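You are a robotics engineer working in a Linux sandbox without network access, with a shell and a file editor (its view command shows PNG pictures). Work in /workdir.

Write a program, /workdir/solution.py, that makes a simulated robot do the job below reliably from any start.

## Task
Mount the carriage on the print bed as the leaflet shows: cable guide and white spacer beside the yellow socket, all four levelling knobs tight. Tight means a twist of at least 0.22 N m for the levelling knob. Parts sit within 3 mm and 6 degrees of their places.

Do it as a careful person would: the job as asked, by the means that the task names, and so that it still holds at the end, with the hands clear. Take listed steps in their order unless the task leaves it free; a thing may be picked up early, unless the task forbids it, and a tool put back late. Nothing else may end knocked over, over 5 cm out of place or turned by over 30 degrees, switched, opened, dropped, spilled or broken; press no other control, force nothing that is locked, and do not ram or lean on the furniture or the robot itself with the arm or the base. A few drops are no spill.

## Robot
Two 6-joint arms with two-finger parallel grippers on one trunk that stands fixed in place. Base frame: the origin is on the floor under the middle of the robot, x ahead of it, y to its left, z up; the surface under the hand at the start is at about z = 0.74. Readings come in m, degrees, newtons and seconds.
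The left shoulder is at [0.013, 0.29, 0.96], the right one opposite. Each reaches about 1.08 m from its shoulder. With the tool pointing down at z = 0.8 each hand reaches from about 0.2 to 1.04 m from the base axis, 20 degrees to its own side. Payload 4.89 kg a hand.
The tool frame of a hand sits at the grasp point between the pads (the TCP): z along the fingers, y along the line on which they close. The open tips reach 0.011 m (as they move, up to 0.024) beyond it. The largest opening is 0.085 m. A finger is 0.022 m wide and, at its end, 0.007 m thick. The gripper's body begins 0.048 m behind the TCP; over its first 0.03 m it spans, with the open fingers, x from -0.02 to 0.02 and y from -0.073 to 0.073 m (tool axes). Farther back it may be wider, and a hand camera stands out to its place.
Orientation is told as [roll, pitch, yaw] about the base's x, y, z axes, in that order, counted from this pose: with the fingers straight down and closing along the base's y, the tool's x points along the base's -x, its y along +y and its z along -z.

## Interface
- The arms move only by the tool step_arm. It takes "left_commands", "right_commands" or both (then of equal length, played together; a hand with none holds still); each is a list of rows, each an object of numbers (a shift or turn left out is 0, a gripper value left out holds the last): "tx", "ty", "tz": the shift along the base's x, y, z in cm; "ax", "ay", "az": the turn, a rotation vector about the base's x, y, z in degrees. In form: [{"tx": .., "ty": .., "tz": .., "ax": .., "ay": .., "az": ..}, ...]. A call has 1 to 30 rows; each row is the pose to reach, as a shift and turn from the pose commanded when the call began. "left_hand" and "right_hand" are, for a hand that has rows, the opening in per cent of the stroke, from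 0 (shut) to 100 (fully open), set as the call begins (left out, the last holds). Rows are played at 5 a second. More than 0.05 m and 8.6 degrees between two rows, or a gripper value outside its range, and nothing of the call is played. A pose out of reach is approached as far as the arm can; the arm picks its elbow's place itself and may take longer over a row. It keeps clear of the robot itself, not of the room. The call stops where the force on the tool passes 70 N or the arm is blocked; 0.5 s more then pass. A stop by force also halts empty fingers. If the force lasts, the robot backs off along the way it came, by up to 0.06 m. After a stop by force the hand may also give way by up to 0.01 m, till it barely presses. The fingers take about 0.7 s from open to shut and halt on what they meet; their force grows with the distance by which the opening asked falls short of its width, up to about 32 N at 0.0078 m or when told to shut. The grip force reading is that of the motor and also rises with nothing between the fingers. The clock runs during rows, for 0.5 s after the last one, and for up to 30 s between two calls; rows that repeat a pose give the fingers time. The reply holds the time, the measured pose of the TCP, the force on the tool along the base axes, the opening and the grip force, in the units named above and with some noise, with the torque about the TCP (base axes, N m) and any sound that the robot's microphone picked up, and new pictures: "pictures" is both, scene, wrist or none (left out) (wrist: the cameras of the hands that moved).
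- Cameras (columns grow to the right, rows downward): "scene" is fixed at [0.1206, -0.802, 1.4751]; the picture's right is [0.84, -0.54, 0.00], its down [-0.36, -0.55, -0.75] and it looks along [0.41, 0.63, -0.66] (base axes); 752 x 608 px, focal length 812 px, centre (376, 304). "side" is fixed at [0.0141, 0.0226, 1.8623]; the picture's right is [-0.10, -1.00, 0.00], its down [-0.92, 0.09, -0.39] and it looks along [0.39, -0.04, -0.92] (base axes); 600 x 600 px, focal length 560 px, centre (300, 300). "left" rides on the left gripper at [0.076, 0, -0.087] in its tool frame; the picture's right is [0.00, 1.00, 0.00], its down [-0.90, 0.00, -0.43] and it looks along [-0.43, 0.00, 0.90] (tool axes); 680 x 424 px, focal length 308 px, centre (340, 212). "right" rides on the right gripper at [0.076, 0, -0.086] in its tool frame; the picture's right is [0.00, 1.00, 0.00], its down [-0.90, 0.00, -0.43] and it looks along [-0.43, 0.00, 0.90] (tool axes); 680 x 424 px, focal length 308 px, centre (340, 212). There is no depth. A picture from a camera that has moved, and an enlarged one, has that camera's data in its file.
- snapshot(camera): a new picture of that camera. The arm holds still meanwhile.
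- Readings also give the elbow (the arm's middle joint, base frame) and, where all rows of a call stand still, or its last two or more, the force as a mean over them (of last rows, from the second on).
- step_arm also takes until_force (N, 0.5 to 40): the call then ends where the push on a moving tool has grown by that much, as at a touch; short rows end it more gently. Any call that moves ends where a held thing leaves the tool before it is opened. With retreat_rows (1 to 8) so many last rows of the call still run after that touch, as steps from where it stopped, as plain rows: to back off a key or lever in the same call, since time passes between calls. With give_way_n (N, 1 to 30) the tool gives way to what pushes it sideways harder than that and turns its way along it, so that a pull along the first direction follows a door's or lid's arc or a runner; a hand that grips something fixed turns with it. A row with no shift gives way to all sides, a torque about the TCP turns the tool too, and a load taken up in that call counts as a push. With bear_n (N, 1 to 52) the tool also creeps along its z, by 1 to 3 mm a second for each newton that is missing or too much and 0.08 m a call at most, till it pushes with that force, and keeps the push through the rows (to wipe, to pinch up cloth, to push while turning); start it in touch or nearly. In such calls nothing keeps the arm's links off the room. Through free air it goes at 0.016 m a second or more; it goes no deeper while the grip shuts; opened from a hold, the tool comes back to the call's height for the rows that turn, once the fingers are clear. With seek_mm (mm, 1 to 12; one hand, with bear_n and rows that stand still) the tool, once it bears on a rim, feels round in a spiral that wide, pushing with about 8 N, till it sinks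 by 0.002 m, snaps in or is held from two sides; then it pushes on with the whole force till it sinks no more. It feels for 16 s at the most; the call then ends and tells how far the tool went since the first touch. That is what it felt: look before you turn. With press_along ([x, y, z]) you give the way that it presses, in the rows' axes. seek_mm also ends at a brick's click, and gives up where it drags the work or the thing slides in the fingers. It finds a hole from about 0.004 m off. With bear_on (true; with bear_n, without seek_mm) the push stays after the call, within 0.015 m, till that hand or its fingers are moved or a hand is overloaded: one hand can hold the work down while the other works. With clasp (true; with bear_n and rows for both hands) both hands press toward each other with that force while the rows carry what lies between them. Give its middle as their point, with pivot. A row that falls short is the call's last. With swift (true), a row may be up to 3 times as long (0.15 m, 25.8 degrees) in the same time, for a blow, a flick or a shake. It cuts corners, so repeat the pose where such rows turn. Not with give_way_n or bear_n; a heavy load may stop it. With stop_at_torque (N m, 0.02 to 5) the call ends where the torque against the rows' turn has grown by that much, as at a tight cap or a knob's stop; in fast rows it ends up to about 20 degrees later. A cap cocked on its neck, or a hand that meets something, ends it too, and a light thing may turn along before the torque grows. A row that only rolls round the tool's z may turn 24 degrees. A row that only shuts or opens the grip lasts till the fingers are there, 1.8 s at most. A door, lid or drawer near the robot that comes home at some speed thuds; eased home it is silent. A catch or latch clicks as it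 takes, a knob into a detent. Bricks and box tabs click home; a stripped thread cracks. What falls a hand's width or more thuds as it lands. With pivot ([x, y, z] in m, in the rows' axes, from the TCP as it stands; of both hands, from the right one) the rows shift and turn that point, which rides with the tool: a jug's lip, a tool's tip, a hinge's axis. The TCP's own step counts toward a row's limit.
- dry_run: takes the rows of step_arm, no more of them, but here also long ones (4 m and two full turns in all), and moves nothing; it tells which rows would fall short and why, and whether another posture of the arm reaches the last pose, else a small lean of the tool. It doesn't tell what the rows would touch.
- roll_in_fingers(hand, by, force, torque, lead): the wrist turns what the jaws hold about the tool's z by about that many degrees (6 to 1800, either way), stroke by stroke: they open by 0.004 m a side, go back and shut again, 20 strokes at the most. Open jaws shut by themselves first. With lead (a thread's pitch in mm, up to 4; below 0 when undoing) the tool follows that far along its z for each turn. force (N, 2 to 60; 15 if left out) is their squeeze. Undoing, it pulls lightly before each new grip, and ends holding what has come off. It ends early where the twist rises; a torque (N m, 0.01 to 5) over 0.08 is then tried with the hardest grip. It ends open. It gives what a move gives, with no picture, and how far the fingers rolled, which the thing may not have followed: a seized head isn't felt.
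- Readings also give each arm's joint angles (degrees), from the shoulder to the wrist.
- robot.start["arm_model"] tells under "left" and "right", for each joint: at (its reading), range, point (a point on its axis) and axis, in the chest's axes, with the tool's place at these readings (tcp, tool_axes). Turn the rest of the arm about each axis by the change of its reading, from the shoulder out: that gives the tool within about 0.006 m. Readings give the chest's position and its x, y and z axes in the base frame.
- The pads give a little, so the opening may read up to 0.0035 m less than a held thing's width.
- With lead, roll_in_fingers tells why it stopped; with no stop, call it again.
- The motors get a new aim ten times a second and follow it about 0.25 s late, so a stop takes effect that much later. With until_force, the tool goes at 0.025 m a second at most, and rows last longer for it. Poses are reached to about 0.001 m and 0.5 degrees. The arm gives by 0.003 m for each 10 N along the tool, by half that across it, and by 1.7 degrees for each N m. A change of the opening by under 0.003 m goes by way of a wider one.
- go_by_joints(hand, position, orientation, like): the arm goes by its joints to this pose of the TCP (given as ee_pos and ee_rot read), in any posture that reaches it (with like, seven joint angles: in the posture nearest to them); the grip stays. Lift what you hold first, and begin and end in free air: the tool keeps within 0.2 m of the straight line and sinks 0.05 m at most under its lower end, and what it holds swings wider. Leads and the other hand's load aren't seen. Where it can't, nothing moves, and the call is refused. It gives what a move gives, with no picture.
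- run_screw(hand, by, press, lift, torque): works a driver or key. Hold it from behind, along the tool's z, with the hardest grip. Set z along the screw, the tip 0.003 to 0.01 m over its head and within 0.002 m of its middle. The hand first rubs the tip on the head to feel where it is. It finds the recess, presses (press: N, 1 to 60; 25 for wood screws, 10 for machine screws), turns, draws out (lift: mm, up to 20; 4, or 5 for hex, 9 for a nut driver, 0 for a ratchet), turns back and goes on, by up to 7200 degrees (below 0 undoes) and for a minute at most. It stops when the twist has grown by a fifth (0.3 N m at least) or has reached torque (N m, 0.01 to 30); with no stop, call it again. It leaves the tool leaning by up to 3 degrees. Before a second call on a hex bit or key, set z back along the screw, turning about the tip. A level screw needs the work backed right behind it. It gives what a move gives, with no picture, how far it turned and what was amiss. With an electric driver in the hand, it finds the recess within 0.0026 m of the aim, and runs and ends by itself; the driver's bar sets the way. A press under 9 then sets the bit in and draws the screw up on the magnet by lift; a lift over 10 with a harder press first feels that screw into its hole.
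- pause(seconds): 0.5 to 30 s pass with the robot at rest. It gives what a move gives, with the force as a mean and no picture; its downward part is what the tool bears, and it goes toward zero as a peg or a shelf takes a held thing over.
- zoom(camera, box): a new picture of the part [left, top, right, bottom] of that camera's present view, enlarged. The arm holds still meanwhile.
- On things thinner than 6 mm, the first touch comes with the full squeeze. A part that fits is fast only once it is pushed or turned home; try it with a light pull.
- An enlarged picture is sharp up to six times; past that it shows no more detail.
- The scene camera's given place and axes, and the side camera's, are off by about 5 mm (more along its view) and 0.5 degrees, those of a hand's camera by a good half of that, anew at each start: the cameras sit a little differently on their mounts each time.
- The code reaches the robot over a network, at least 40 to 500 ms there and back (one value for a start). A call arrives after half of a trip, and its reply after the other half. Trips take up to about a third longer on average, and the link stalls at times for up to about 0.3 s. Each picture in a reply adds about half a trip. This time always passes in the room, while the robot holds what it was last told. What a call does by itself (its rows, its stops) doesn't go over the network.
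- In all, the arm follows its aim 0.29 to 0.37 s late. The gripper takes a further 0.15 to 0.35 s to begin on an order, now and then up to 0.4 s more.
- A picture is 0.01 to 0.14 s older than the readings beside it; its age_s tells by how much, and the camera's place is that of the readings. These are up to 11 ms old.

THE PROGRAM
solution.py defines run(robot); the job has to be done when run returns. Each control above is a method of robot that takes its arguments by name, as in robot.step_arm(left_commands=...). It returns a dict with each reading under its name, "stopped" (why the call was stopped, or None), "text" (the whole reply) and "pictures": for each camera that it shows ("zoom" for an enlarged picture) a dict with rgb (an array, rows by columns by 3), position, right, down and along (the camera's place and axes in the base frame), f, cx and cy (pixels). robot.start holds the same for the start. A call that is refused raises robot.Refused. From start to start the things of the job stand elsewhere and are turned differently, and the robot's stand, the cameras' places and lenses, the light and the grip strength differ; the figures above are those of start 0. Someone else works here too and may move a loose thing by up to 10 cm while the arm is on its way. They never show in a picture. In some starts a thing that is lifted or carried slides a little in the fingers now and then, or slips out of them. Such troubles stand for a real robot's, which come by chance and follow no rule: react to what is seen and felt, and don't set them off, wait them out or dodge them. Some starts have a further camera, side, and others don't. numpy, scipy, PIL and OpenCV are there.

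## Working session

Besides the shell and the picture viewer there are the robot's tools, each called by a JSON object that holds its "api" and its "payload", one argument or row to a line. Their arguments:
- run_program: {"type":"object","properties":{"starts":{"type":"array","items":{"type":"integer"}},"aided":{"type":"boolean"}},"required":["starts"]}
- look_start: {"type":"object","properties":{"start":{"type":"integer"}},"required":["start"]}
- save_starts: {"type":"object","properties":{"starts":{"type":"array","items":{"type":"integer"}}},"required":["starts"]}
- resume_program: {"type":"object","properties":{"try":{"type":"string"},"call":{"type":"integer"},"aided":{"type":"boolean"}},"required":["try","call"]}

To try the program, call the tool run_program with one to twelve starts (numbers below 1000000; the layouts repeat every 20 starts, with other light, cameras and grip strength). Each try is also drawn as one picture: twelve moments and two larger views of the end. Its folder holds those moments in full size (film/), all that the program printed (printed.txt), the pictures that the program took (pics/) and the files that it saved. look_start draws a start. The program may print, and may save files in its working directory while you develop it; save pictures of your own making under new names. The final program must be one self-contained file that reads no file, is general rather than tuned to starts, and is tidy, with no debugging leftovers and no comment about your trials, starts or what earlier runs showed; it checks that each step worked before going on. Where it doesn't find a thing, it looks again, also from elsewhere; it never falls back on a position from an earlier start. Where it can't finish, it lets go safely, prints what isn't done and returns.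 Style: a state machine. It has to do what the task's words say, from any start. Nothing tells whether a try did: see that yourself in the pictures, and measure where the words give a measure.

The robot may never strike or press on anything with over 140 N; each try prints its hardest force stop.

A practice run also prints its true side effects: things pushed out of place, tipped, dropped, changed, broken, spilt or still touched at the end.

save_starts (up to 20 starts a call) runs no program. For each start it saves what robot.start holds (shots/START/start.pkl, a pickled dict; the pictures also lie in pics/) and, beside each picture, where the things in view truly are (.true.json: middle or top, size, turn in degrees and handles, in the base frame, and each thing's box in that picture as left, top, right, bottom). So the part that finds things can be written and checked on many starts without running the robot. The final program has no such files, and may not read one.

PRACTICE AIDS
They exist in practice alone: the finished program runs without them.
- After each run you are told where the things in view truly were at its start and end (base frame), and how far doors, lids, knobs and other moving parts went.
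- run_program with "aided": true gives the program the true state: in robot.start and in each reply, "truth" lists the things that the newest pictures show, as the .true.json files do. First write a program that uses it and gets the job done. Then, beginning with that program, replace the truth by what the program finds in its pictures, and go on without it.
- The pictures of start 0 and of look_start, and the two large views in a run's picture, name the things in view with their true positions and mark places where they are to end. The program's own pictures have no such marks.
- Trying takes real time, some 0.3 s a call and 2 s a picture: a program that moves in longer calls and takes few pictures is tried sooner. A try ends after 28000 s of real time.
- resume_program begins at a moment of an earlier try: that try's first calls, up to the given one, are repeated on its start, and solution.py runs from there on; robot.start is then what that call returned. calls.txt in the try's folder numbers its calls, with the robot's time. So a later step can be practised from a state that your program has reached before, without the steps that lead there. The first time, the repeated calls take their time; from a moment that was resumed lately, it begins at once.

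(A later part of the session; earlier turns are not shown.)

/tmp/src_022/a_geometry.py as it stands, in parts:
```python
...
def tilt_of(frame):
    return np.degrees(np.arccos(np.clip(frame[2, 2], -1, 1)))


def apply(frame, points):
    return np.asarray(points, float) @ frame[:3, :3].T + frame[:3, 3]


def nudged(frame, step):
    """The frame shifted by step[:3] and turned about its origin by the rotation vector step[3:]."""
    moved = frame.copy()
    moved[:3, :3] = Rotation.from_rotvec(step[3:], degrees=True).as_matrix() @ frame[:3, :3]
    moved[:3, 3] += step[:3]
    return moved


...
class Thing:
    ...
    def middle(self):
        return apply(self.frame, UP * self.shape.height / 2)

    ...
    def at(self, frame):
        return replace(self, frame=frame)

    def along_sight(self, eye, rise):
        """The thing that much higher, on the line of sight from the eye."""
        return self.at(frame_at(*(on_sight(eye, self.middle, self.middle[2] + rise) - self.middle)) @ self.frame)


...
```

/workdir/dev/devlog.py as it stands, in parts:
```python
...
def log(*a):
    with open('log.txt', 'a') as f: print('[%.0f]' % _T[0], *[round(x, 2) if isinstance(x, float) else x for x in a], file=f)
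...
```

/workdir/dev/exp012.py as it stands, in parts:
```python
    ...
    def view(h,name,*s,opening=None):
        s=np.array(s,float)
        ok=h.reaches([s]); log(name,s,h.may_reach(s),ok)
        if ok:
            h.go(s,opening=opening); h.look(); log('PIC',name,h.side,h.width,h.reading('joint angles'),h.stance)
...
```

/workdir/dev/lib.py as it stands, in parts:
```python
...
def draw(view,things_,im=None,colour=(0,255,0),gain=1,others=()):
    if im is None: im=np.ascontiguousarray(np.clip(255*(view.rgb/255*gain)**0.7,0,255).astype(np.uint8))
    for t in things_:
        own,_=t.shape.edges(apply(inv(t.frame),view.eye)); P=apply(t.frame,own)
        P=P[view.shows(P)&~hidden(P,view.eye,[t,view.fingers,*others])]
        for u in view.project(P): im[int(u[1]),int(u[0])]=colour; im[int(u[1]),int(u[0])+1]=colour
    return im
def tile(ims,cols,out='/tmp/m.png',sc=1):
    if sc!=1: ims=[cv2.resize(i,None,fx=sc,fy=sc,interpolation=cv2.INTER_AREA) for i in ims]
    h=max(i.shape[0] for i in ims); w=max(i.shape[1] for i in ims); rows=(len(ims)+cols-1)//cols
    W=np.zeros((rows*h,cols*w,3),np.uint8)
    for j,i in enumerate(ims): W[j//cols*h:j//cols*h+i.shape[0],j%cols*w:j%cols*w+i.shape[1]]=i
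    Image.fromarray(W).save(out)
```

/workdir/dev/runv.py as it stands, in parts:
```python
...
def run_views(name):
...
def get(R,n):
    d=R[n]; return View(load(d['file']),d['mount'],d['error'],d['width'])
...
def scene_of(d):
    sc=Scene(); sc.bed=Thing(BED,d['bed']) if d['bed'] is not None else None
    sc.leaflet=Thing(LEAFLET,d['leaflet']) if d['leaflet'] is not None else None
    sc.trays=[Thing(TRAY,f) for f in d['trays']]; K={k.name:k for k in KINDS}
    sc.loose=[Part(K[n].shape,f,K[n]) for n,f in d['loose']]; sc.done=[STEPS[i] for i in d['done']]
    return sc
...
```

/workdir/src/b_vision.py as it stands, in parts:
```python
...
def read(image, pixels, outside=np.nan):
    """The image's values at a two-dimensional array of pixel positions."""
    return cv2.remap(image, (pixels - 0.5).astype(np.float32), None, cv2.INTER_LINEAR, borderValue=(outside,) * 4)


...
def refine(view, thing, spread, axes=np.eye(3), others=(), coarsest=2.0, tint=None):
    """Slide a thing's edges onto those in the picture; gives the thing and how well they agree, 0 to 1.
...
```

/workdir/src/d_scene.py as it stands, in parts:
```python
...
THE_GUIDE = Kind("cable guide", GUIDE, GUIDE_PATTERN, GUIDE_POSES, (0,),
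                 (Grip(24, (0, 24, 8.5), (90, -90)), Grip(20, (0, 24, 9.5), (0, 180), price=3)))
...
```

```bash
cd /workdir; F="grep -v -e dry -e trays -e 'STATE' -e 'leaflet' -e 'bed found' -e 'bed pattern' -e 'seen orange' -e 'seen white'"; grep -A42 DROP runs/025_start1/log.txt | grep -e PIC -e guide -e still -e grasp -e DROP | grep -v STATE | cut -c1-170; echo; grep -A60 'DROP the levelling knob at (-80, -80)' runs/025_start18/log.txt | grep -e PIC -e knob -e still -e grasp -e DROP | grep -v STATE| cut -c1-170 | head -32; cat > /tmp/t6.py <<'EOF'
from runv import *
ims=[]
for name,k in (('025_start1',0),('025_start18',-1)):
    R=run_views(name); L=open(f'/workdir/runs/{name}/log.txt').read().split('\n')
    ns=[int(L[i-1].split()[2]) for i,l in enumerate(L) if 'still there' in l and float(l.split()[-1])<0.24 or 'still there' in l and 'Trouble' in L[i+1]]
    n=ns[k]
    for m in (n-1,n):
        d=R[n]; v=get(R,m); sc=scene_of(d); ims.append(draw(v,sc.loose))
    print(n,[(t['name'],t['centre'],t['tilt']) for t in d['truth'] if t['tilt']>3])
tile(ims,2)
EOF
dev/py /tmp/t6.py
```

```text
[115] DROP the cable guide at (-80, 80) mm on the bed 12 18 [324.5 -58.3 826.   73.4  -0.3   0. ]
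[125] PIC 15 right [ 501.   -97.5 1128.4    0.2   19.6   -0.1] 85.2
[129] PIC 16 right [ 453.6   20.9 1101.2   -0.2  -11.6   -0.1] 85.2
[132] PIC 17 right [439.2  49.1 994.9   0.3   7.8   0.1] 85.2
[132] PIC 18 right [439.2  49.1 994.9   0.3   7.8   0.1] 85.2
[132] in place the cable guide at (-80, 80) mm on the bed [-0.42  0.41  0.    0.31] -0.01
[137] PIC 19 right [ 440.1 -273.2 1058.7   -0.2   24.9    0. ] 85.2
[140] PIC 20 right [ 442.  -281.8 1061.9   -0.2    0.3   -0.2] 85.2
[140]    poses cable guide [0.2  0.3  0.07 0.1  0.08 0.08 0.2  0.24]
[140]    seen cable guide [314.56 -68.21 746.68] -8 0 0.3

[1265] DROP the levelling knob at (-80, -80) mm on the bed 12 14 [316.   65.9 825.1  -0.8   9.8  -0.2]
[1276] PIC 111 right [ 499.  -100.9 1131.    -0.2   20.2   -0.2] 85.3
[1280] PIC 112 right [ 402.1  -22.5 1100.7   -0.2  -12.     0.4] 85.3
[1283] PIC 113 right [393.5   8.8 999.4   0.    8.   -0.2] 85.3
[1283] PIC 114 right [393.5   8.8 999.4   0.    8.   -0.2] 85.3
[1283] in place the levelling knob at (-80, -80) mm on the bed [ 0.21 -0.64  0.   -0.  ] 0.06
[1290] PIC 115 right [ 395.9 -327.4 1060.     0.3   25.    -0.1] 85.3
[1294] PIC 116 right [ 396.7 -326.7 1061.2   -0.1    0.     0.1] 85.3
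[1300] PIC 117 right [ 394.7  -76.  1060.3   -0.3   25.2   -0.1] 85.3
[1303] PIC 118 right [ 396.6  -76.7 1060.3    0.2   -0.3    0.2] 85.3
[1303]    poses levelling knob [0.3  0.23]
[1303]    leaning levelling knob [311.52  67.56 775.4   -0.05  -0.96   6.43] 0.3 0.32
[1303]    leaning levelling knob [312.54  64.51 786.07  -0.12  -1.69   7.96] 0.3 0.32
[1303]    leaning levelling knob [313.33  61.74 793.61  -0.09  -1.35   7.29] 0.3 0.31
[1303]    seen levelling knob [310.97  67.69 776.88] 0 0 0.3
[1303]    poses levelling knob [0.27 0.2 ]
[1303]    leaning levelling knob [312.56  67.37 767.52  -0.05  -4.13   1.47] 0.27 0.3
[1303]    leaning levelling knob [311.65  64.25 784.57  -0.19  -2.76   7.86] 0.27 0.33
[1303]    leaning levelling knob [311.88  62.53 788.36  -0.22  -3.66   6.94] 0.27 0.32
[1303]    seen levelling knob [311.55  66.28 776.88] 0 0 0.27
[1316] PIC 119 right [312.8  66.8 886.4 -30.    0.1  -0.1] 47.2
[1316]    poses levelling knob [0.33 0.2 ]
[1316]    seen levelling knob [312.1   66.86 776.88] 0 0 0.33
[1316] grasp [312.1   66.86 795.6  -30.     0.     0.  ] 47.5
[1322] PIC 120 right [311.6  66.7 817.6 -29.9   0.1  -0.1] 47.2
[1322] still there [-1.07  0.46  0.  ] 0.15
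[1322] Trouble in GRASP: the levelling knob is not where it was
[1330] PIC 121 right [ 500.7 -101.4 1129.9   -0.2   19.9   -0.1] 85.3
[1333] PIC 122 right [ 402.2  -22.2 1100.7   -0.1  -11.8    0.1] 85.3
[1336] PIC 123 right [ 391.6    8.  1001.3    0.     7.7    0. ] 85.3
[1336] PIC 124 right [ 391.6    8.  1001.3    0.     7.7    0. ] 85.3
[1336] in place the levelling knob at (-80, -80) mm on the bed [ 0.2  -0.81  0.   -0.  ] 0.06
22 [('cable guide', [0.317, -0.06, 0.752], 14), ('tall spacer', [0.572, -0.149, 0.747], 90)]
190 [('levelling knob', [0.312, 0.066, 0.78], 24)]
```

View /tmp/m.png

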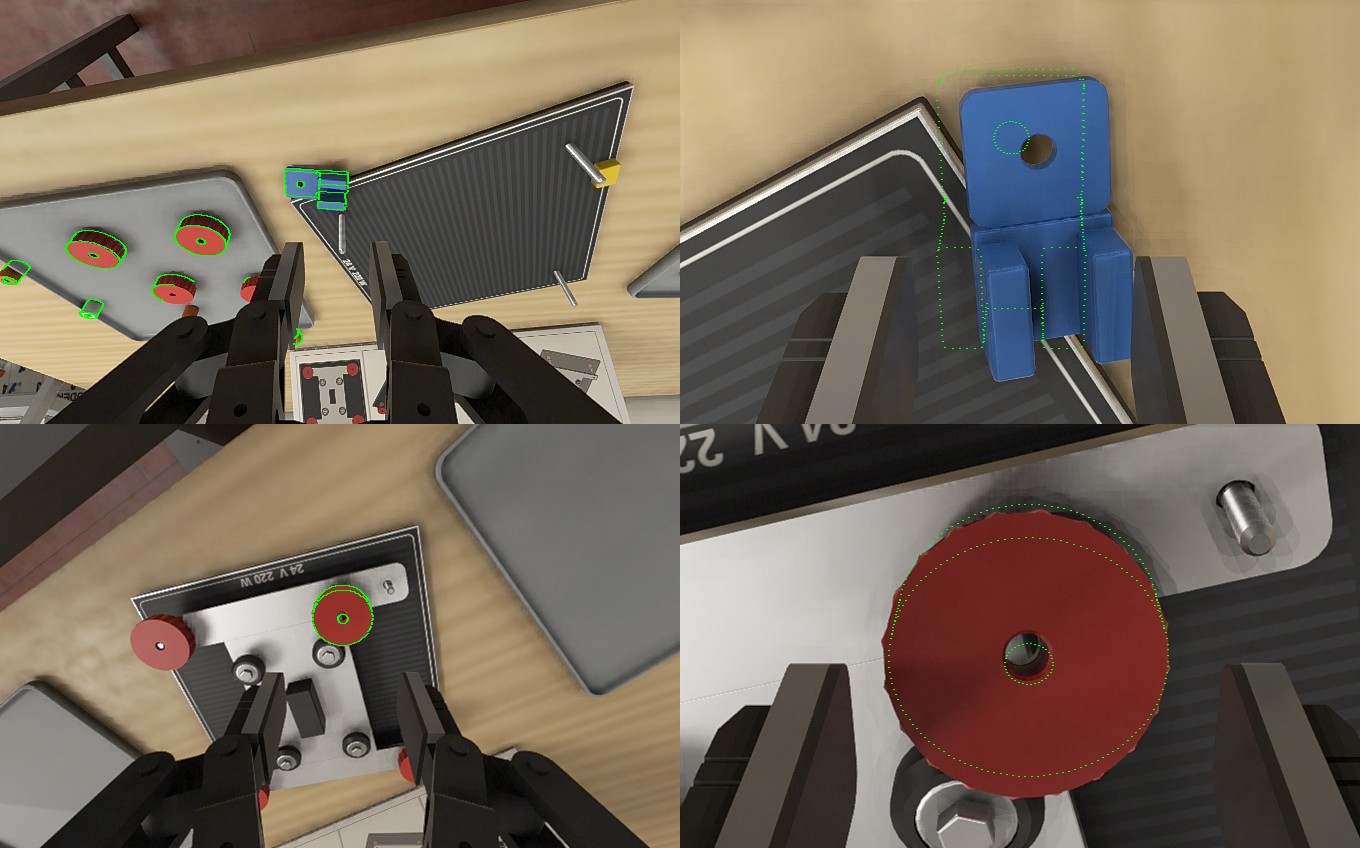

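```bash
cd /workdir; for d in runs/025_*; do echo $d $(grep -c DROP $d/log.txt) $(grep -c 'slipped out' $d/log.txt) $(grep -c 'STATE REGRIP' $d/log.txt); done; cat > /tmp/t7.py <<'EOF'
from runv import *
def leaning(view, part, leans):
    fits=[]
    for rise,lean in leans:
        start=part.along_sight(view.eye,rise)
        turned=start.at(nudged(start.frame,np.r_[0,0,0,lean,0]))
        start=turned.at(nudged(turned.frame,np.r_[start.middle-turned.middle,0,0,0]))
        fits.append(refine(view,start,(8,8,12,10,10,8*part.shows_yaw),coarsest=4))
    return fits
L=[(4,l) for l in ((0,0),(20,0),(-20,0),(0,20),(0,-20))]
ims=[]
for name in sys.argv[1:]:
    R=run_views(name); Lg=open(f'/workdir/runs/{name}/log.txt').read().split('\n')
    ns=[int(Lg[i-1].split()[2]) for i,l in enumerate(Lg) if 'still there' in l and 'not where' in Lg[i+1]]
    for n in ns[:3]:
        d=R[n]; v=get(R,n); sc=scene_of(d); part=min(sc.loose,key=lambda p:norm(p.middle[:2]-d['stance'][:2]))
        t=time.time(); fits=leaning(v,part,L); best=max(fits,key=fit_quality)
        mid=apply(best[0].frame,[0,11.5,7.5]) if part.kind is THE_GUIDE else best[0].middle
        th=min(d['truth'],key=lambda t:norm(1000*np.array(t['centre'])-mid))
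        print(name,n,part.kind.name,f'{time.time()-t:.0f}s',np.array([f[1] for f in fits]),'tilt',round(tilt_of(best[0].frame)),th['tilt'],1000*np.array(th['centre'])-mid,flush=True)
        ims.append(draw(v,[best[0]]))
tile(ims,4,sc=0.6)
EOF
dev/py /tmp/t7.py 025_start1 025_start18 025_start16 025_start14 025_start13 021_start16 023_start22 023_start26
```

```text
runs/025_start1 1 1 0
runs/025_start13 1 1 0
runs/025_start14 2 3 0
runs/025_start16 6 7 0
runs/025_start17 2 2 0
runs/025_start18 4 4 0
runs/025_start4 2 2 0
runs/025_start8 2 2 0
025_start1 22 cable guide 5s [0.41 0.41 0.41 0.28 0.4 ] tilt 14 14 [ 0.11 -0.44  0.01]
025_start1 30 cable guide 5s [0.41 0.42 0.41 0.41 0.42] tilt 14 14 [ 0.21 -0.69  0.14]
025_start1 38 cable guide 5s [0.12 0.09 0.08 0.11 0.46] tilt 15 14 [ 0.   -0.4   0.02]
025_start18 120 levelling knob 2s [0.39 0.35 0.42 0.4  0.38] tilt 24 24 [-0.3  -0.23  0.28]
025_start18 130 levelling knob 2s [0.37 0.39 0.42 0.38 0.41] tilt 22 24 [-0.2  -0.61  0.18]
025_start18 140 levelling knob 2s [0.42 0.4  0.41 0.42 0.42] tilt 21 24 [-0.06 -0.67  0.06]
025_start16 161 levelling knob 2s [0.48 0.46 0.4  0.46 0.48] tilt 5 0 [55.13 -0.74 -5.3 ]
025_start14 36 white spacer 2s [0.03 0.04 0.04 0.03 0.05] tilt 8 0 [-48.94  38.6    7.14]
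025_start13 14 cable guide 6s [0.09 0.16 0.1  0.04 0.17] tilt 20 0 [ 44.22  33.07 -10.51]
021_start16 129 levelling knob 3s [0.19 0.16 0.37 0.19 0.18] tilt 23 157 [-0.4   0.59  5.28]
021_start16 138 levelling knob 2s [0.17 0.17 0.37 0.16 0.18] tilt 23 157 [-0.08  0.75  5.  ]
021_start16 147 levelling knob 2s [0.18 0.17 0.38 0.19 0.19] tilt 23 157 [-0.27  0.63  4.97]
023_start22 15 cable guide 5s [0.02 0.1  0.03 0.01 0.12] tilt 13 0 [18.18 54.82 -5.91]
023_start26 62 levelling knob 3s [0.06 0.07 0.04 0.04 0.08] tilt 15 0 [  0.19 -36.31  -5.11]
```

View /tmp/m.png

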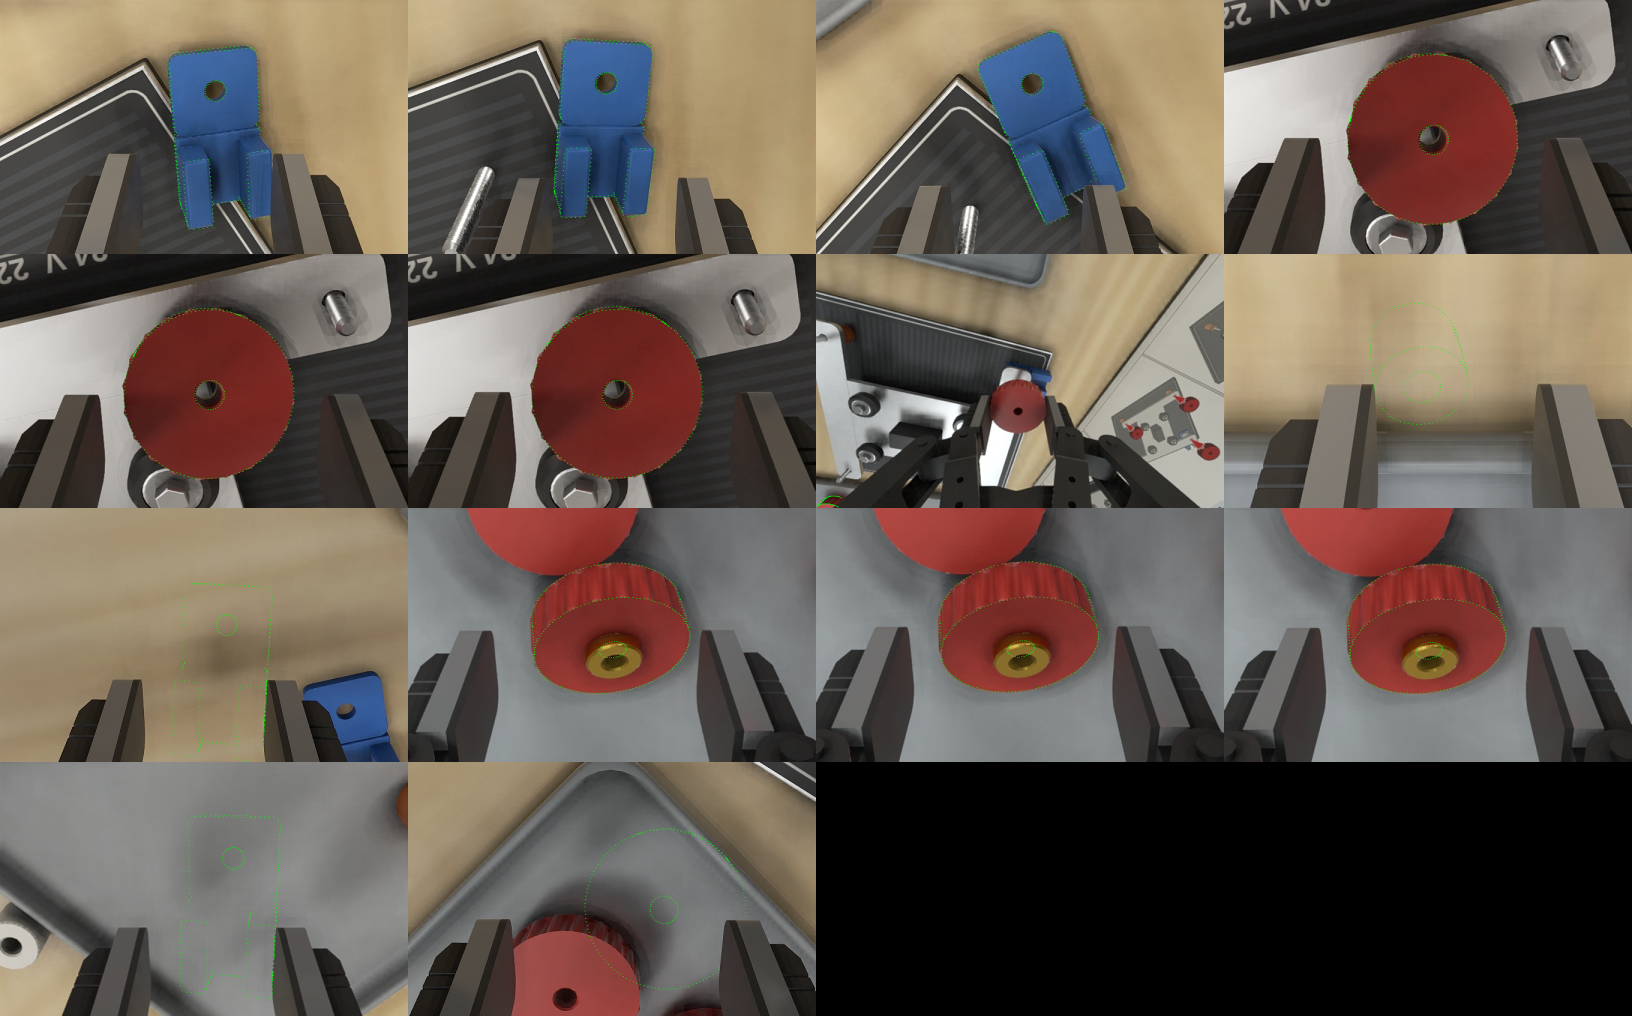

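```bash
cd /workdir; for s in 16 14; do echo == $s; grep -e DROP -e Trouble -e '] shut' -e '] grasp' -e '] load' -e '] insert' -e '] seek' -e 'left the tool' -e 'set down' runs/025_start$s/log.txt | cut -c1-165 | awk -v s=$s '{t=substr($1,2)+0; if (s==16 && t>130 && t<1150 || s==14 && t<620 && t>120) print}'; done
```

```text
== 16
[185] grasp [719.9   92.   776.58  -0.84 -10.    -0.  ] 32.0
[202] shut 24.0 [-1.8   0.8  -0.78  0.24 -0.    0.1 ] 29.5
[206] load [-21.5   0.  -18.2  10. ] steady [-0.4 -0.  -0.3  0.2] 0.38 slid [-0.2 -0.  -0.3  0.4] 0.38 TRUE-was [-1.   0.   1.2] 0
[218] insert [743.9  176.08 776.16   2.2  -10.21  -0.02] 28.0 0 left -0.36 of 39.7 off [ 0.63 -0.28 -0.33] [0.8 0.2 3.4]
[230] grasp [ 628.01 -326.45  767.82    0.      0.      0.  ] 24.0
[242] shut 16.0 [ 0.49 -0.65  0.08  0.1   0.1   0.  ] 29.3
[249] load [ -0.5   0.  -20.8  -0. ] steady [ 1.3  1.7 -0.1  0. ] 0.13 slid [ 4.1  1.3 -4.6 -0.4] 0.15 TRUE-was [-0.6  0.1  1.1] 1
[249] Trouble in CARRY: the white spacer is not seen in the fingers
[259] set down [647.8  95.5 774.1  47.2   0.1  -0.1] [647.47  95.07 745.82  47.2    0.1   -0.1 ]
[344] grasp [647.7   94.75 774.82  -0.     0.     0.  ] 24.0
[358] shut 15.4 [-0.4   0.65 -0.52 -0.3  -0.2  -0.1 ] 29.7
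[363] load [  0.4  -0.  -20.2  -0. ] steady [-0.1 -0.1  0.3  0. ] 0.34 slid [ 1.9  1.7 -1.8 -3.2] 0.16 TRUE-was [-1.1  0.2  1.1] 0
[372] insert [725.1  175.33 777.06   2.22  -0.01   0.04] 22.4 0 left 31.14 of 36.7 off [-0.35 -0.19 31.14] [0.6 0.1 0.4]
[381] seek [-0.3  -0.43 -0.46 -0.02 -0.29  0.66]
[399] grasp [634.7  -68.12 771.82 -75.     0.     0.  ] 24.0
[422] shut 16.0 [1.2  1.02 0.28 0.4  0.5  0.2 ] 29.8
[424] DROP the orange spacer at (80, 80) mm on the bed 1 7 [635.6 -67.1 797.7 -74.6   0.5   0.2]
[428] Trouble in CARRY: the part slipped out of the fingers
[478] grasp [634.94 -68.24 771.82 -75.     0.     0.  ] 24.0
[504] shut 15.8 [0.16 0.74 0.68 0.   0.1  0.1 ] 29.7
[508] load [ -5.3   0.  -19.9  -0. ] steady [ 0.7 -0.   0.1 -0.1] 0.4 slid [-0.1  0.   1.2  0.1] 0.39 TRUE-was [-0.8  0.3  1.6] 1
[521] insert [732.96  10.86 775.39 -72.81   0.11   0.06] 22.8 0 left 0.11 of 39.7 off [-0.03  0.11  0.15] [ 1.5 -2.4  1.2]
[533] grasp [ 663.86 -163.55  771.82   -0.      0.      0.  ] 24.0
[550] shut 15.5 [ 0.34 -0.75  1.38 -0.1   0.1   0.2 ] 30.1
[556] load [ -0.3   0.  -20.6   0. ] steady [ 0.9 -0.3 -0.3 -0.2] 0.34 slid [ 3.2 -0.1 -4.3  2.1] 0.4 TRUE-was [-0.4 -0.4  0.8] 2
[567] insert [561.43 168.61 780.36   2.24  -2.13  -0.03] 22.5 0 left 31.24 of 39.7 off [-0.56 -0.03 31.27] [-1.3 -0.5  1.3]
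[572] load [ -0.3  -0.1 -20.3   2.1] steady [ 0.7  0.1  0.1 -0.2] 0.33 slid [ 0.   0.   0.9 -3.6] 0.36 TRUE-was [-0.3  0.2  0.9] 2
[584] insert [564.2  168.82 775.75   2.29  -1.89   0.01] 22.4 0 left 35.95 of 39.7 off [ 0.93 -0.63 35.96] [-0.1  1.   0.3]
[591] seek [ 0.6  -0.22 -0.05  0.11 -0.11  0.09]
[603] grasp [ 504.35 -323.01  767.82   90.      0.      0.  ] 24.0
[613] Trouble in GRASP: the fingers met something beside the orange spacer
[657] grasp [ 504.33 -326.12  767.82  -90.      0.      0.  ] 24.0
[672] shut 14.8 [ 1.57  0.62 -1.22  0.2   0.2   0.1 ] 30.2
[676] DROP the orange spacer at (80, -80) mm on the bed 8 12 [ 548.2 -102.   819.8  -88.9    0.2   -0.1]
[680] Trouble in CARRY: the part slipped out of the fingers
[734] grasp [554.57 -72.49 771.82 -90.     0.     0.  ] 24.0
[752] shut 14.8 [-1.17 -0.11 -0.42 -0.3   0.1   0.2 ] 29.1
[757] load [  2.9   0.  -18.8  -0. ] steady [1.  0.1 0.  0.5] 0.37 slid [ 4.5 -0.  -6.   2.6] 0.43 TRUE-was [-0.1  0.4  0.8] 1
[768] insert [571.68  17.3  780.01 -87.8   -2.62   0.08] 21.8 0 left 29.69 of 39.7 off [-0.94 -0.23 29.66] [ 0.7 -0.1  1.7]
[774] load [  7.4  -0.  -24.8   2.6] steady [ 0.6 -0.1  0.   0.6] 0.39 slid [-1.3 -0.1  4.4 -3.9] 0.37 TRUE-was [-5.2 -0.4  7.3] 3
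[784] insert [571.56  18.27 779.97 -87.73  -3.2    0.09] 21.8 0 left 28.53 of 39.7 off [-0.52 -0.84 28.51] [0.1 0.  0.7]
[789] load [  8.   -0.1 -24.8   3.2] steady [ 0.2 -0.1 -0.2  0.2] 0.41 slid [-1.   0.   1.9 -0.6] 0.41 TRUE-was [-5.8  0.5  8.3] 3
[801] insert [571.67  19.   780.1  -87.96  -3.39   0.16] 21.8 0 left 28.3 of 39.7 off [-0.66 -0.83 28.23] [-0.1 -0.5  1.2]
[806] load [  8.2  -0.2 -25.    3.4] steady [-0.1  0.   0.1  0. ] 0.42 slid [-0.5  0.   0.6  0.2] 0.41 TRUE-was [-5.2 -0.1  8.1] 4
[824] insert [571.64  18.24 779.98 -87.77  -3.37   0.22] 21.8 0 left 28.42 of 39.7 off [-0.36  1.1  28.41] [-0.5  0.2  0.2]
[826] Trouble in INSERT: the orange spacer does not go onto its stud
[837] set down [642.   86.2 773.3  47.2  -3.4   0.1] [648.63  93.1  739.95 137.16   0.12  -0.03]
[908] grasp [645.36  89.17 774.82   0.     0.     0.  ] 24.0
[920] shut 15.0 [ 0.44 -0.57  0.08  0.1   0.2   0.1 ] 29.7
[925] load [ -0.4  -0.  -19.3  -0. ] steady [ 1.6 -0.5 -0.2  0. ] 0.35 slid [-0.4  0.   2.8 -2.5] 0.37 TRUE-was [-0.5 -0.5  2.8] 1
[936] insert [570.59   9.68 775.13   2.29  -0.02  -0.03] 22.0 0 left 33.57 of 39.7 off [-0.09 -0.15 33.57] [0.2 0.  1.4]
[941] load [ -0.3  -0.4 -17.4   0. ] steady [ 0.  -0.1  0.  -0.3] 0.33 slid [ 0.4 -0.1 -0.6 -1.6] 0.37 TRUE-was [-0.6  0.3  0.7] 1
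[953] insert [571.94   9.56 773.03   2.33   0.32  -0.02] 22.0 0 left -0.13 of 39.7 off [ 0.39 -0.13 -0.12] [ 0.  -1.8  5.2]
[1005] grasp [589.03 368.12 775.84   5.02   0.     0.04] 28.0
[1024] shut 20.3 [-0.63 -0.42 -0.14 -0.32 -0.1  -0.24] 30.2
[1027] DROP the carriage at (0, 0) mm on the bed 2 11 [588.3 368.1 827.9   4.7   0.   -0.3]
[1031] Trouble in CARRY: the part slipped out of the fingers
[1079] grasp [589.3  367.35 774.76   4.73   0.     0.  ] 28.0
[1097] shut 20.0 [-1.6  -0.65  1.74 -0.03 -0.3   0.2 ] 29.6
[1103]    >> stopped in row 10 (left hand): the held thing left the tool
[1103] Trouble in CARRY: the part slipped out of the fingers
== 14
[163] grasp [ 426.69 -183.46  777.54   39.48    0.      0.  ] 32.0
[182] shut 24.0 [-1.49  0.26  1.06  0.02  0.1   0.2 ] 36.5
[185]    >> stopped in row 6 (right hand): the held thing left the tool
[185] Trouble in CARRY: the part slipped out of the fingers
[240] grasp [ 407.76 -126.29  771.54   86.14   30.     -0.  ] 28.0
[263] shut 20.1 [ 0.14 -0.31 -0.94 -0.04  0.2  -0.2 ] 35.3
[270] load [ -3.9  24.  -28.7 -30. ] steady [ 0.5  0.5  0.5 -0.2] 0.46 slid [ 0.6  0.5  0.4 -0.3] 0.45 TRUE-was [0.2 0.6 0.1] 0
[278] insert [284.    79.99 777.45 191.53  30.15  -0.07] 24.1 0 left 34.75 of 39.7 off [ 0.2   0.25 34.94] [ 0.  -0.8  0.3]
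[287] seek [ 0.2  -1.09  0.15 -2.63  0.55 -0.33]
[298] grasp [ 419.04 -427.45  768.42   90.      0.      0.  ] 24.0
[304] Trouble in GRASP: the white spacer is not where it was
[358] grasp [ 339.3  -476.19  768.42    0.      0.      0.  ] 24.0
[370] shut 15.2 [-0.2  -0.81  1.88  0.3   0.3   0.  ] 35.7
[377] load [  0.2   0.  -22.6  -0. ] steady [1.8 0.4 0.7 0.4] 0.41 slid [5.2 2.2 1.7 0.1] 0.14 TRUE-was [0.2 0.  0.6] 1
[395] insert [306.94  56.56 779.61 101.72  -0.36  -0.02] 21.7 0 left -0.41 of 36.7 off [-1.18  0.35 -0.41] [0.  2.9 4.3]
[406] grasp [ 573.04 -248.24  768.42    0.      0.      0.  ] 24.0
[419] shut 15.5 [-0.14 -0.46  0.28  0.4  -0.5   0.2 ] 35.9
[422] DROP the orange spacer at (80, 80) mm on the bed 4 12 [ 546.7 -171.1  825.1   -0.5    0.1    0. ]
[425] Trouble in CARRY: the part slipped out of the fingers
[470] grasp [ 521.41 -298.91  772.42    0.      0.      0.  ] 24.0
[485] shut 15.3 [-0.61 -0.29  0.78  0.1   0.   -0.2 ] 35.4
[491] load [  0.6   0.  -20.    0. ] steady [ 0.4  1.  -0.2 -0.2] 0.36 slid [ 1.9  0.9 -1.8  0.7] 0.34 TRUE-was [-0.8  0.3 -0. ] 0
[499] insert [461.54  90.34 776.42  -3.27   0.21  -0.05] 22.3 0 left 35.38 of 39.7 off [ 0.61 -0.8  35.37] [-0.6  0.5 -0.2]
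[510] seek [ 2.16 -0.64 -0.42  0.07  0.09 -0.35]
[521] grasp [ 375.89 -388.48  772.42   90.      0.      0.  ] 24.0
[533] shut 14.8 [-0.19 -0.92  0.38  0.    0.   -0.3 ] 36.0
[539] load [  0.9   0.  -19.6  -0. ] steady [0.  0.5 0.2 0. ] 0.38 slid [0.  0.5 0.1 0.1] 0.37 TRUE-was [-0.9 -0.2  0.3] 1
[549] insert [339.13 -99.66 775.63  86.45   0.01  -0.05] 21.8 0 left -0.03 of 39.7 off [-0.45  0.01 -0.02] [-0.8  0.5 -0.1]
[564] grasp [ 552.46 -165.24  769.04   -4.43  -35.     -0.  ] 24.0
[582] shut 14.8 [-0.26  0.14  0.86  0.63  0.   -0.4 ] 36.0
[592] load [ -4.9   0.  -23.  -55. ] steady [ 0.2  0.4 -0.1 -0.7] 0.39 slid [ 0.   0.3  0.2 -0.7] 0.39 TRUE-was [-0.5  0.4 -1. ] 179
[604] insert [504.99 -87.01 771.38 -63.41  55.66  -0.05] 21.8 6 left -0.18 of 33.7 off [-0.14  0.23  5.91] [ 2.2 -1.4  1. ]
```

```bash
cd /workdir; ls; ls src dev; wc -l src/*.py; cat dev/build.py
```

```text
dev
pics
runs
shots
solution.py
src
start0
dev:
base.py
build.py
core0.py
devlog.py
exp007.py
exp012.py
exp019.py
exp021.py
exp025.py
fit1.py
lay.py
lib.py
mont.py
py
regress.py
runv.py
sub.py
summ.sh
survey.py
t1.py
t10.py
t11.py
t2.py
t3.py
t4.py
t5.py
t6.py
t7.py
t8.py
t9.py
truth.py
unused.py
util.py

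src:
a_geometry.py
b_vision.py
c_hand.py
d_scene.py
e_job.py
  289 src/a_geometry.py
  302 src/b_vision.py
  201 src/c_hand.py
  393 src/d_scene.py
  449 src/e_job.py
 1634 total
"""build.py dev|final [extra file replacing d_job]"""
import sys,glob,re
mode=sys.argv[1]; fs=sorted(glob.glob('/workdir/src/[a-z]_*.py'))
extra=[a for a in sys.argv[2:]]
src=''.join(open(f).read() for f in fs)
if mode=='final':
    src=''.join(l for l in src.splitlines(True) if not l.rstrip().endswith('#D'))
else:
    src+='\n\n'+open('/workdir/dev/devlog.py').read()+''.join('\n\n'+open(e).read() for e in extra)
open('/workdir/solution.py','w').write(src); compile(src,'solution.py','exec'); print(len(src.splitlines()),'lines')
```

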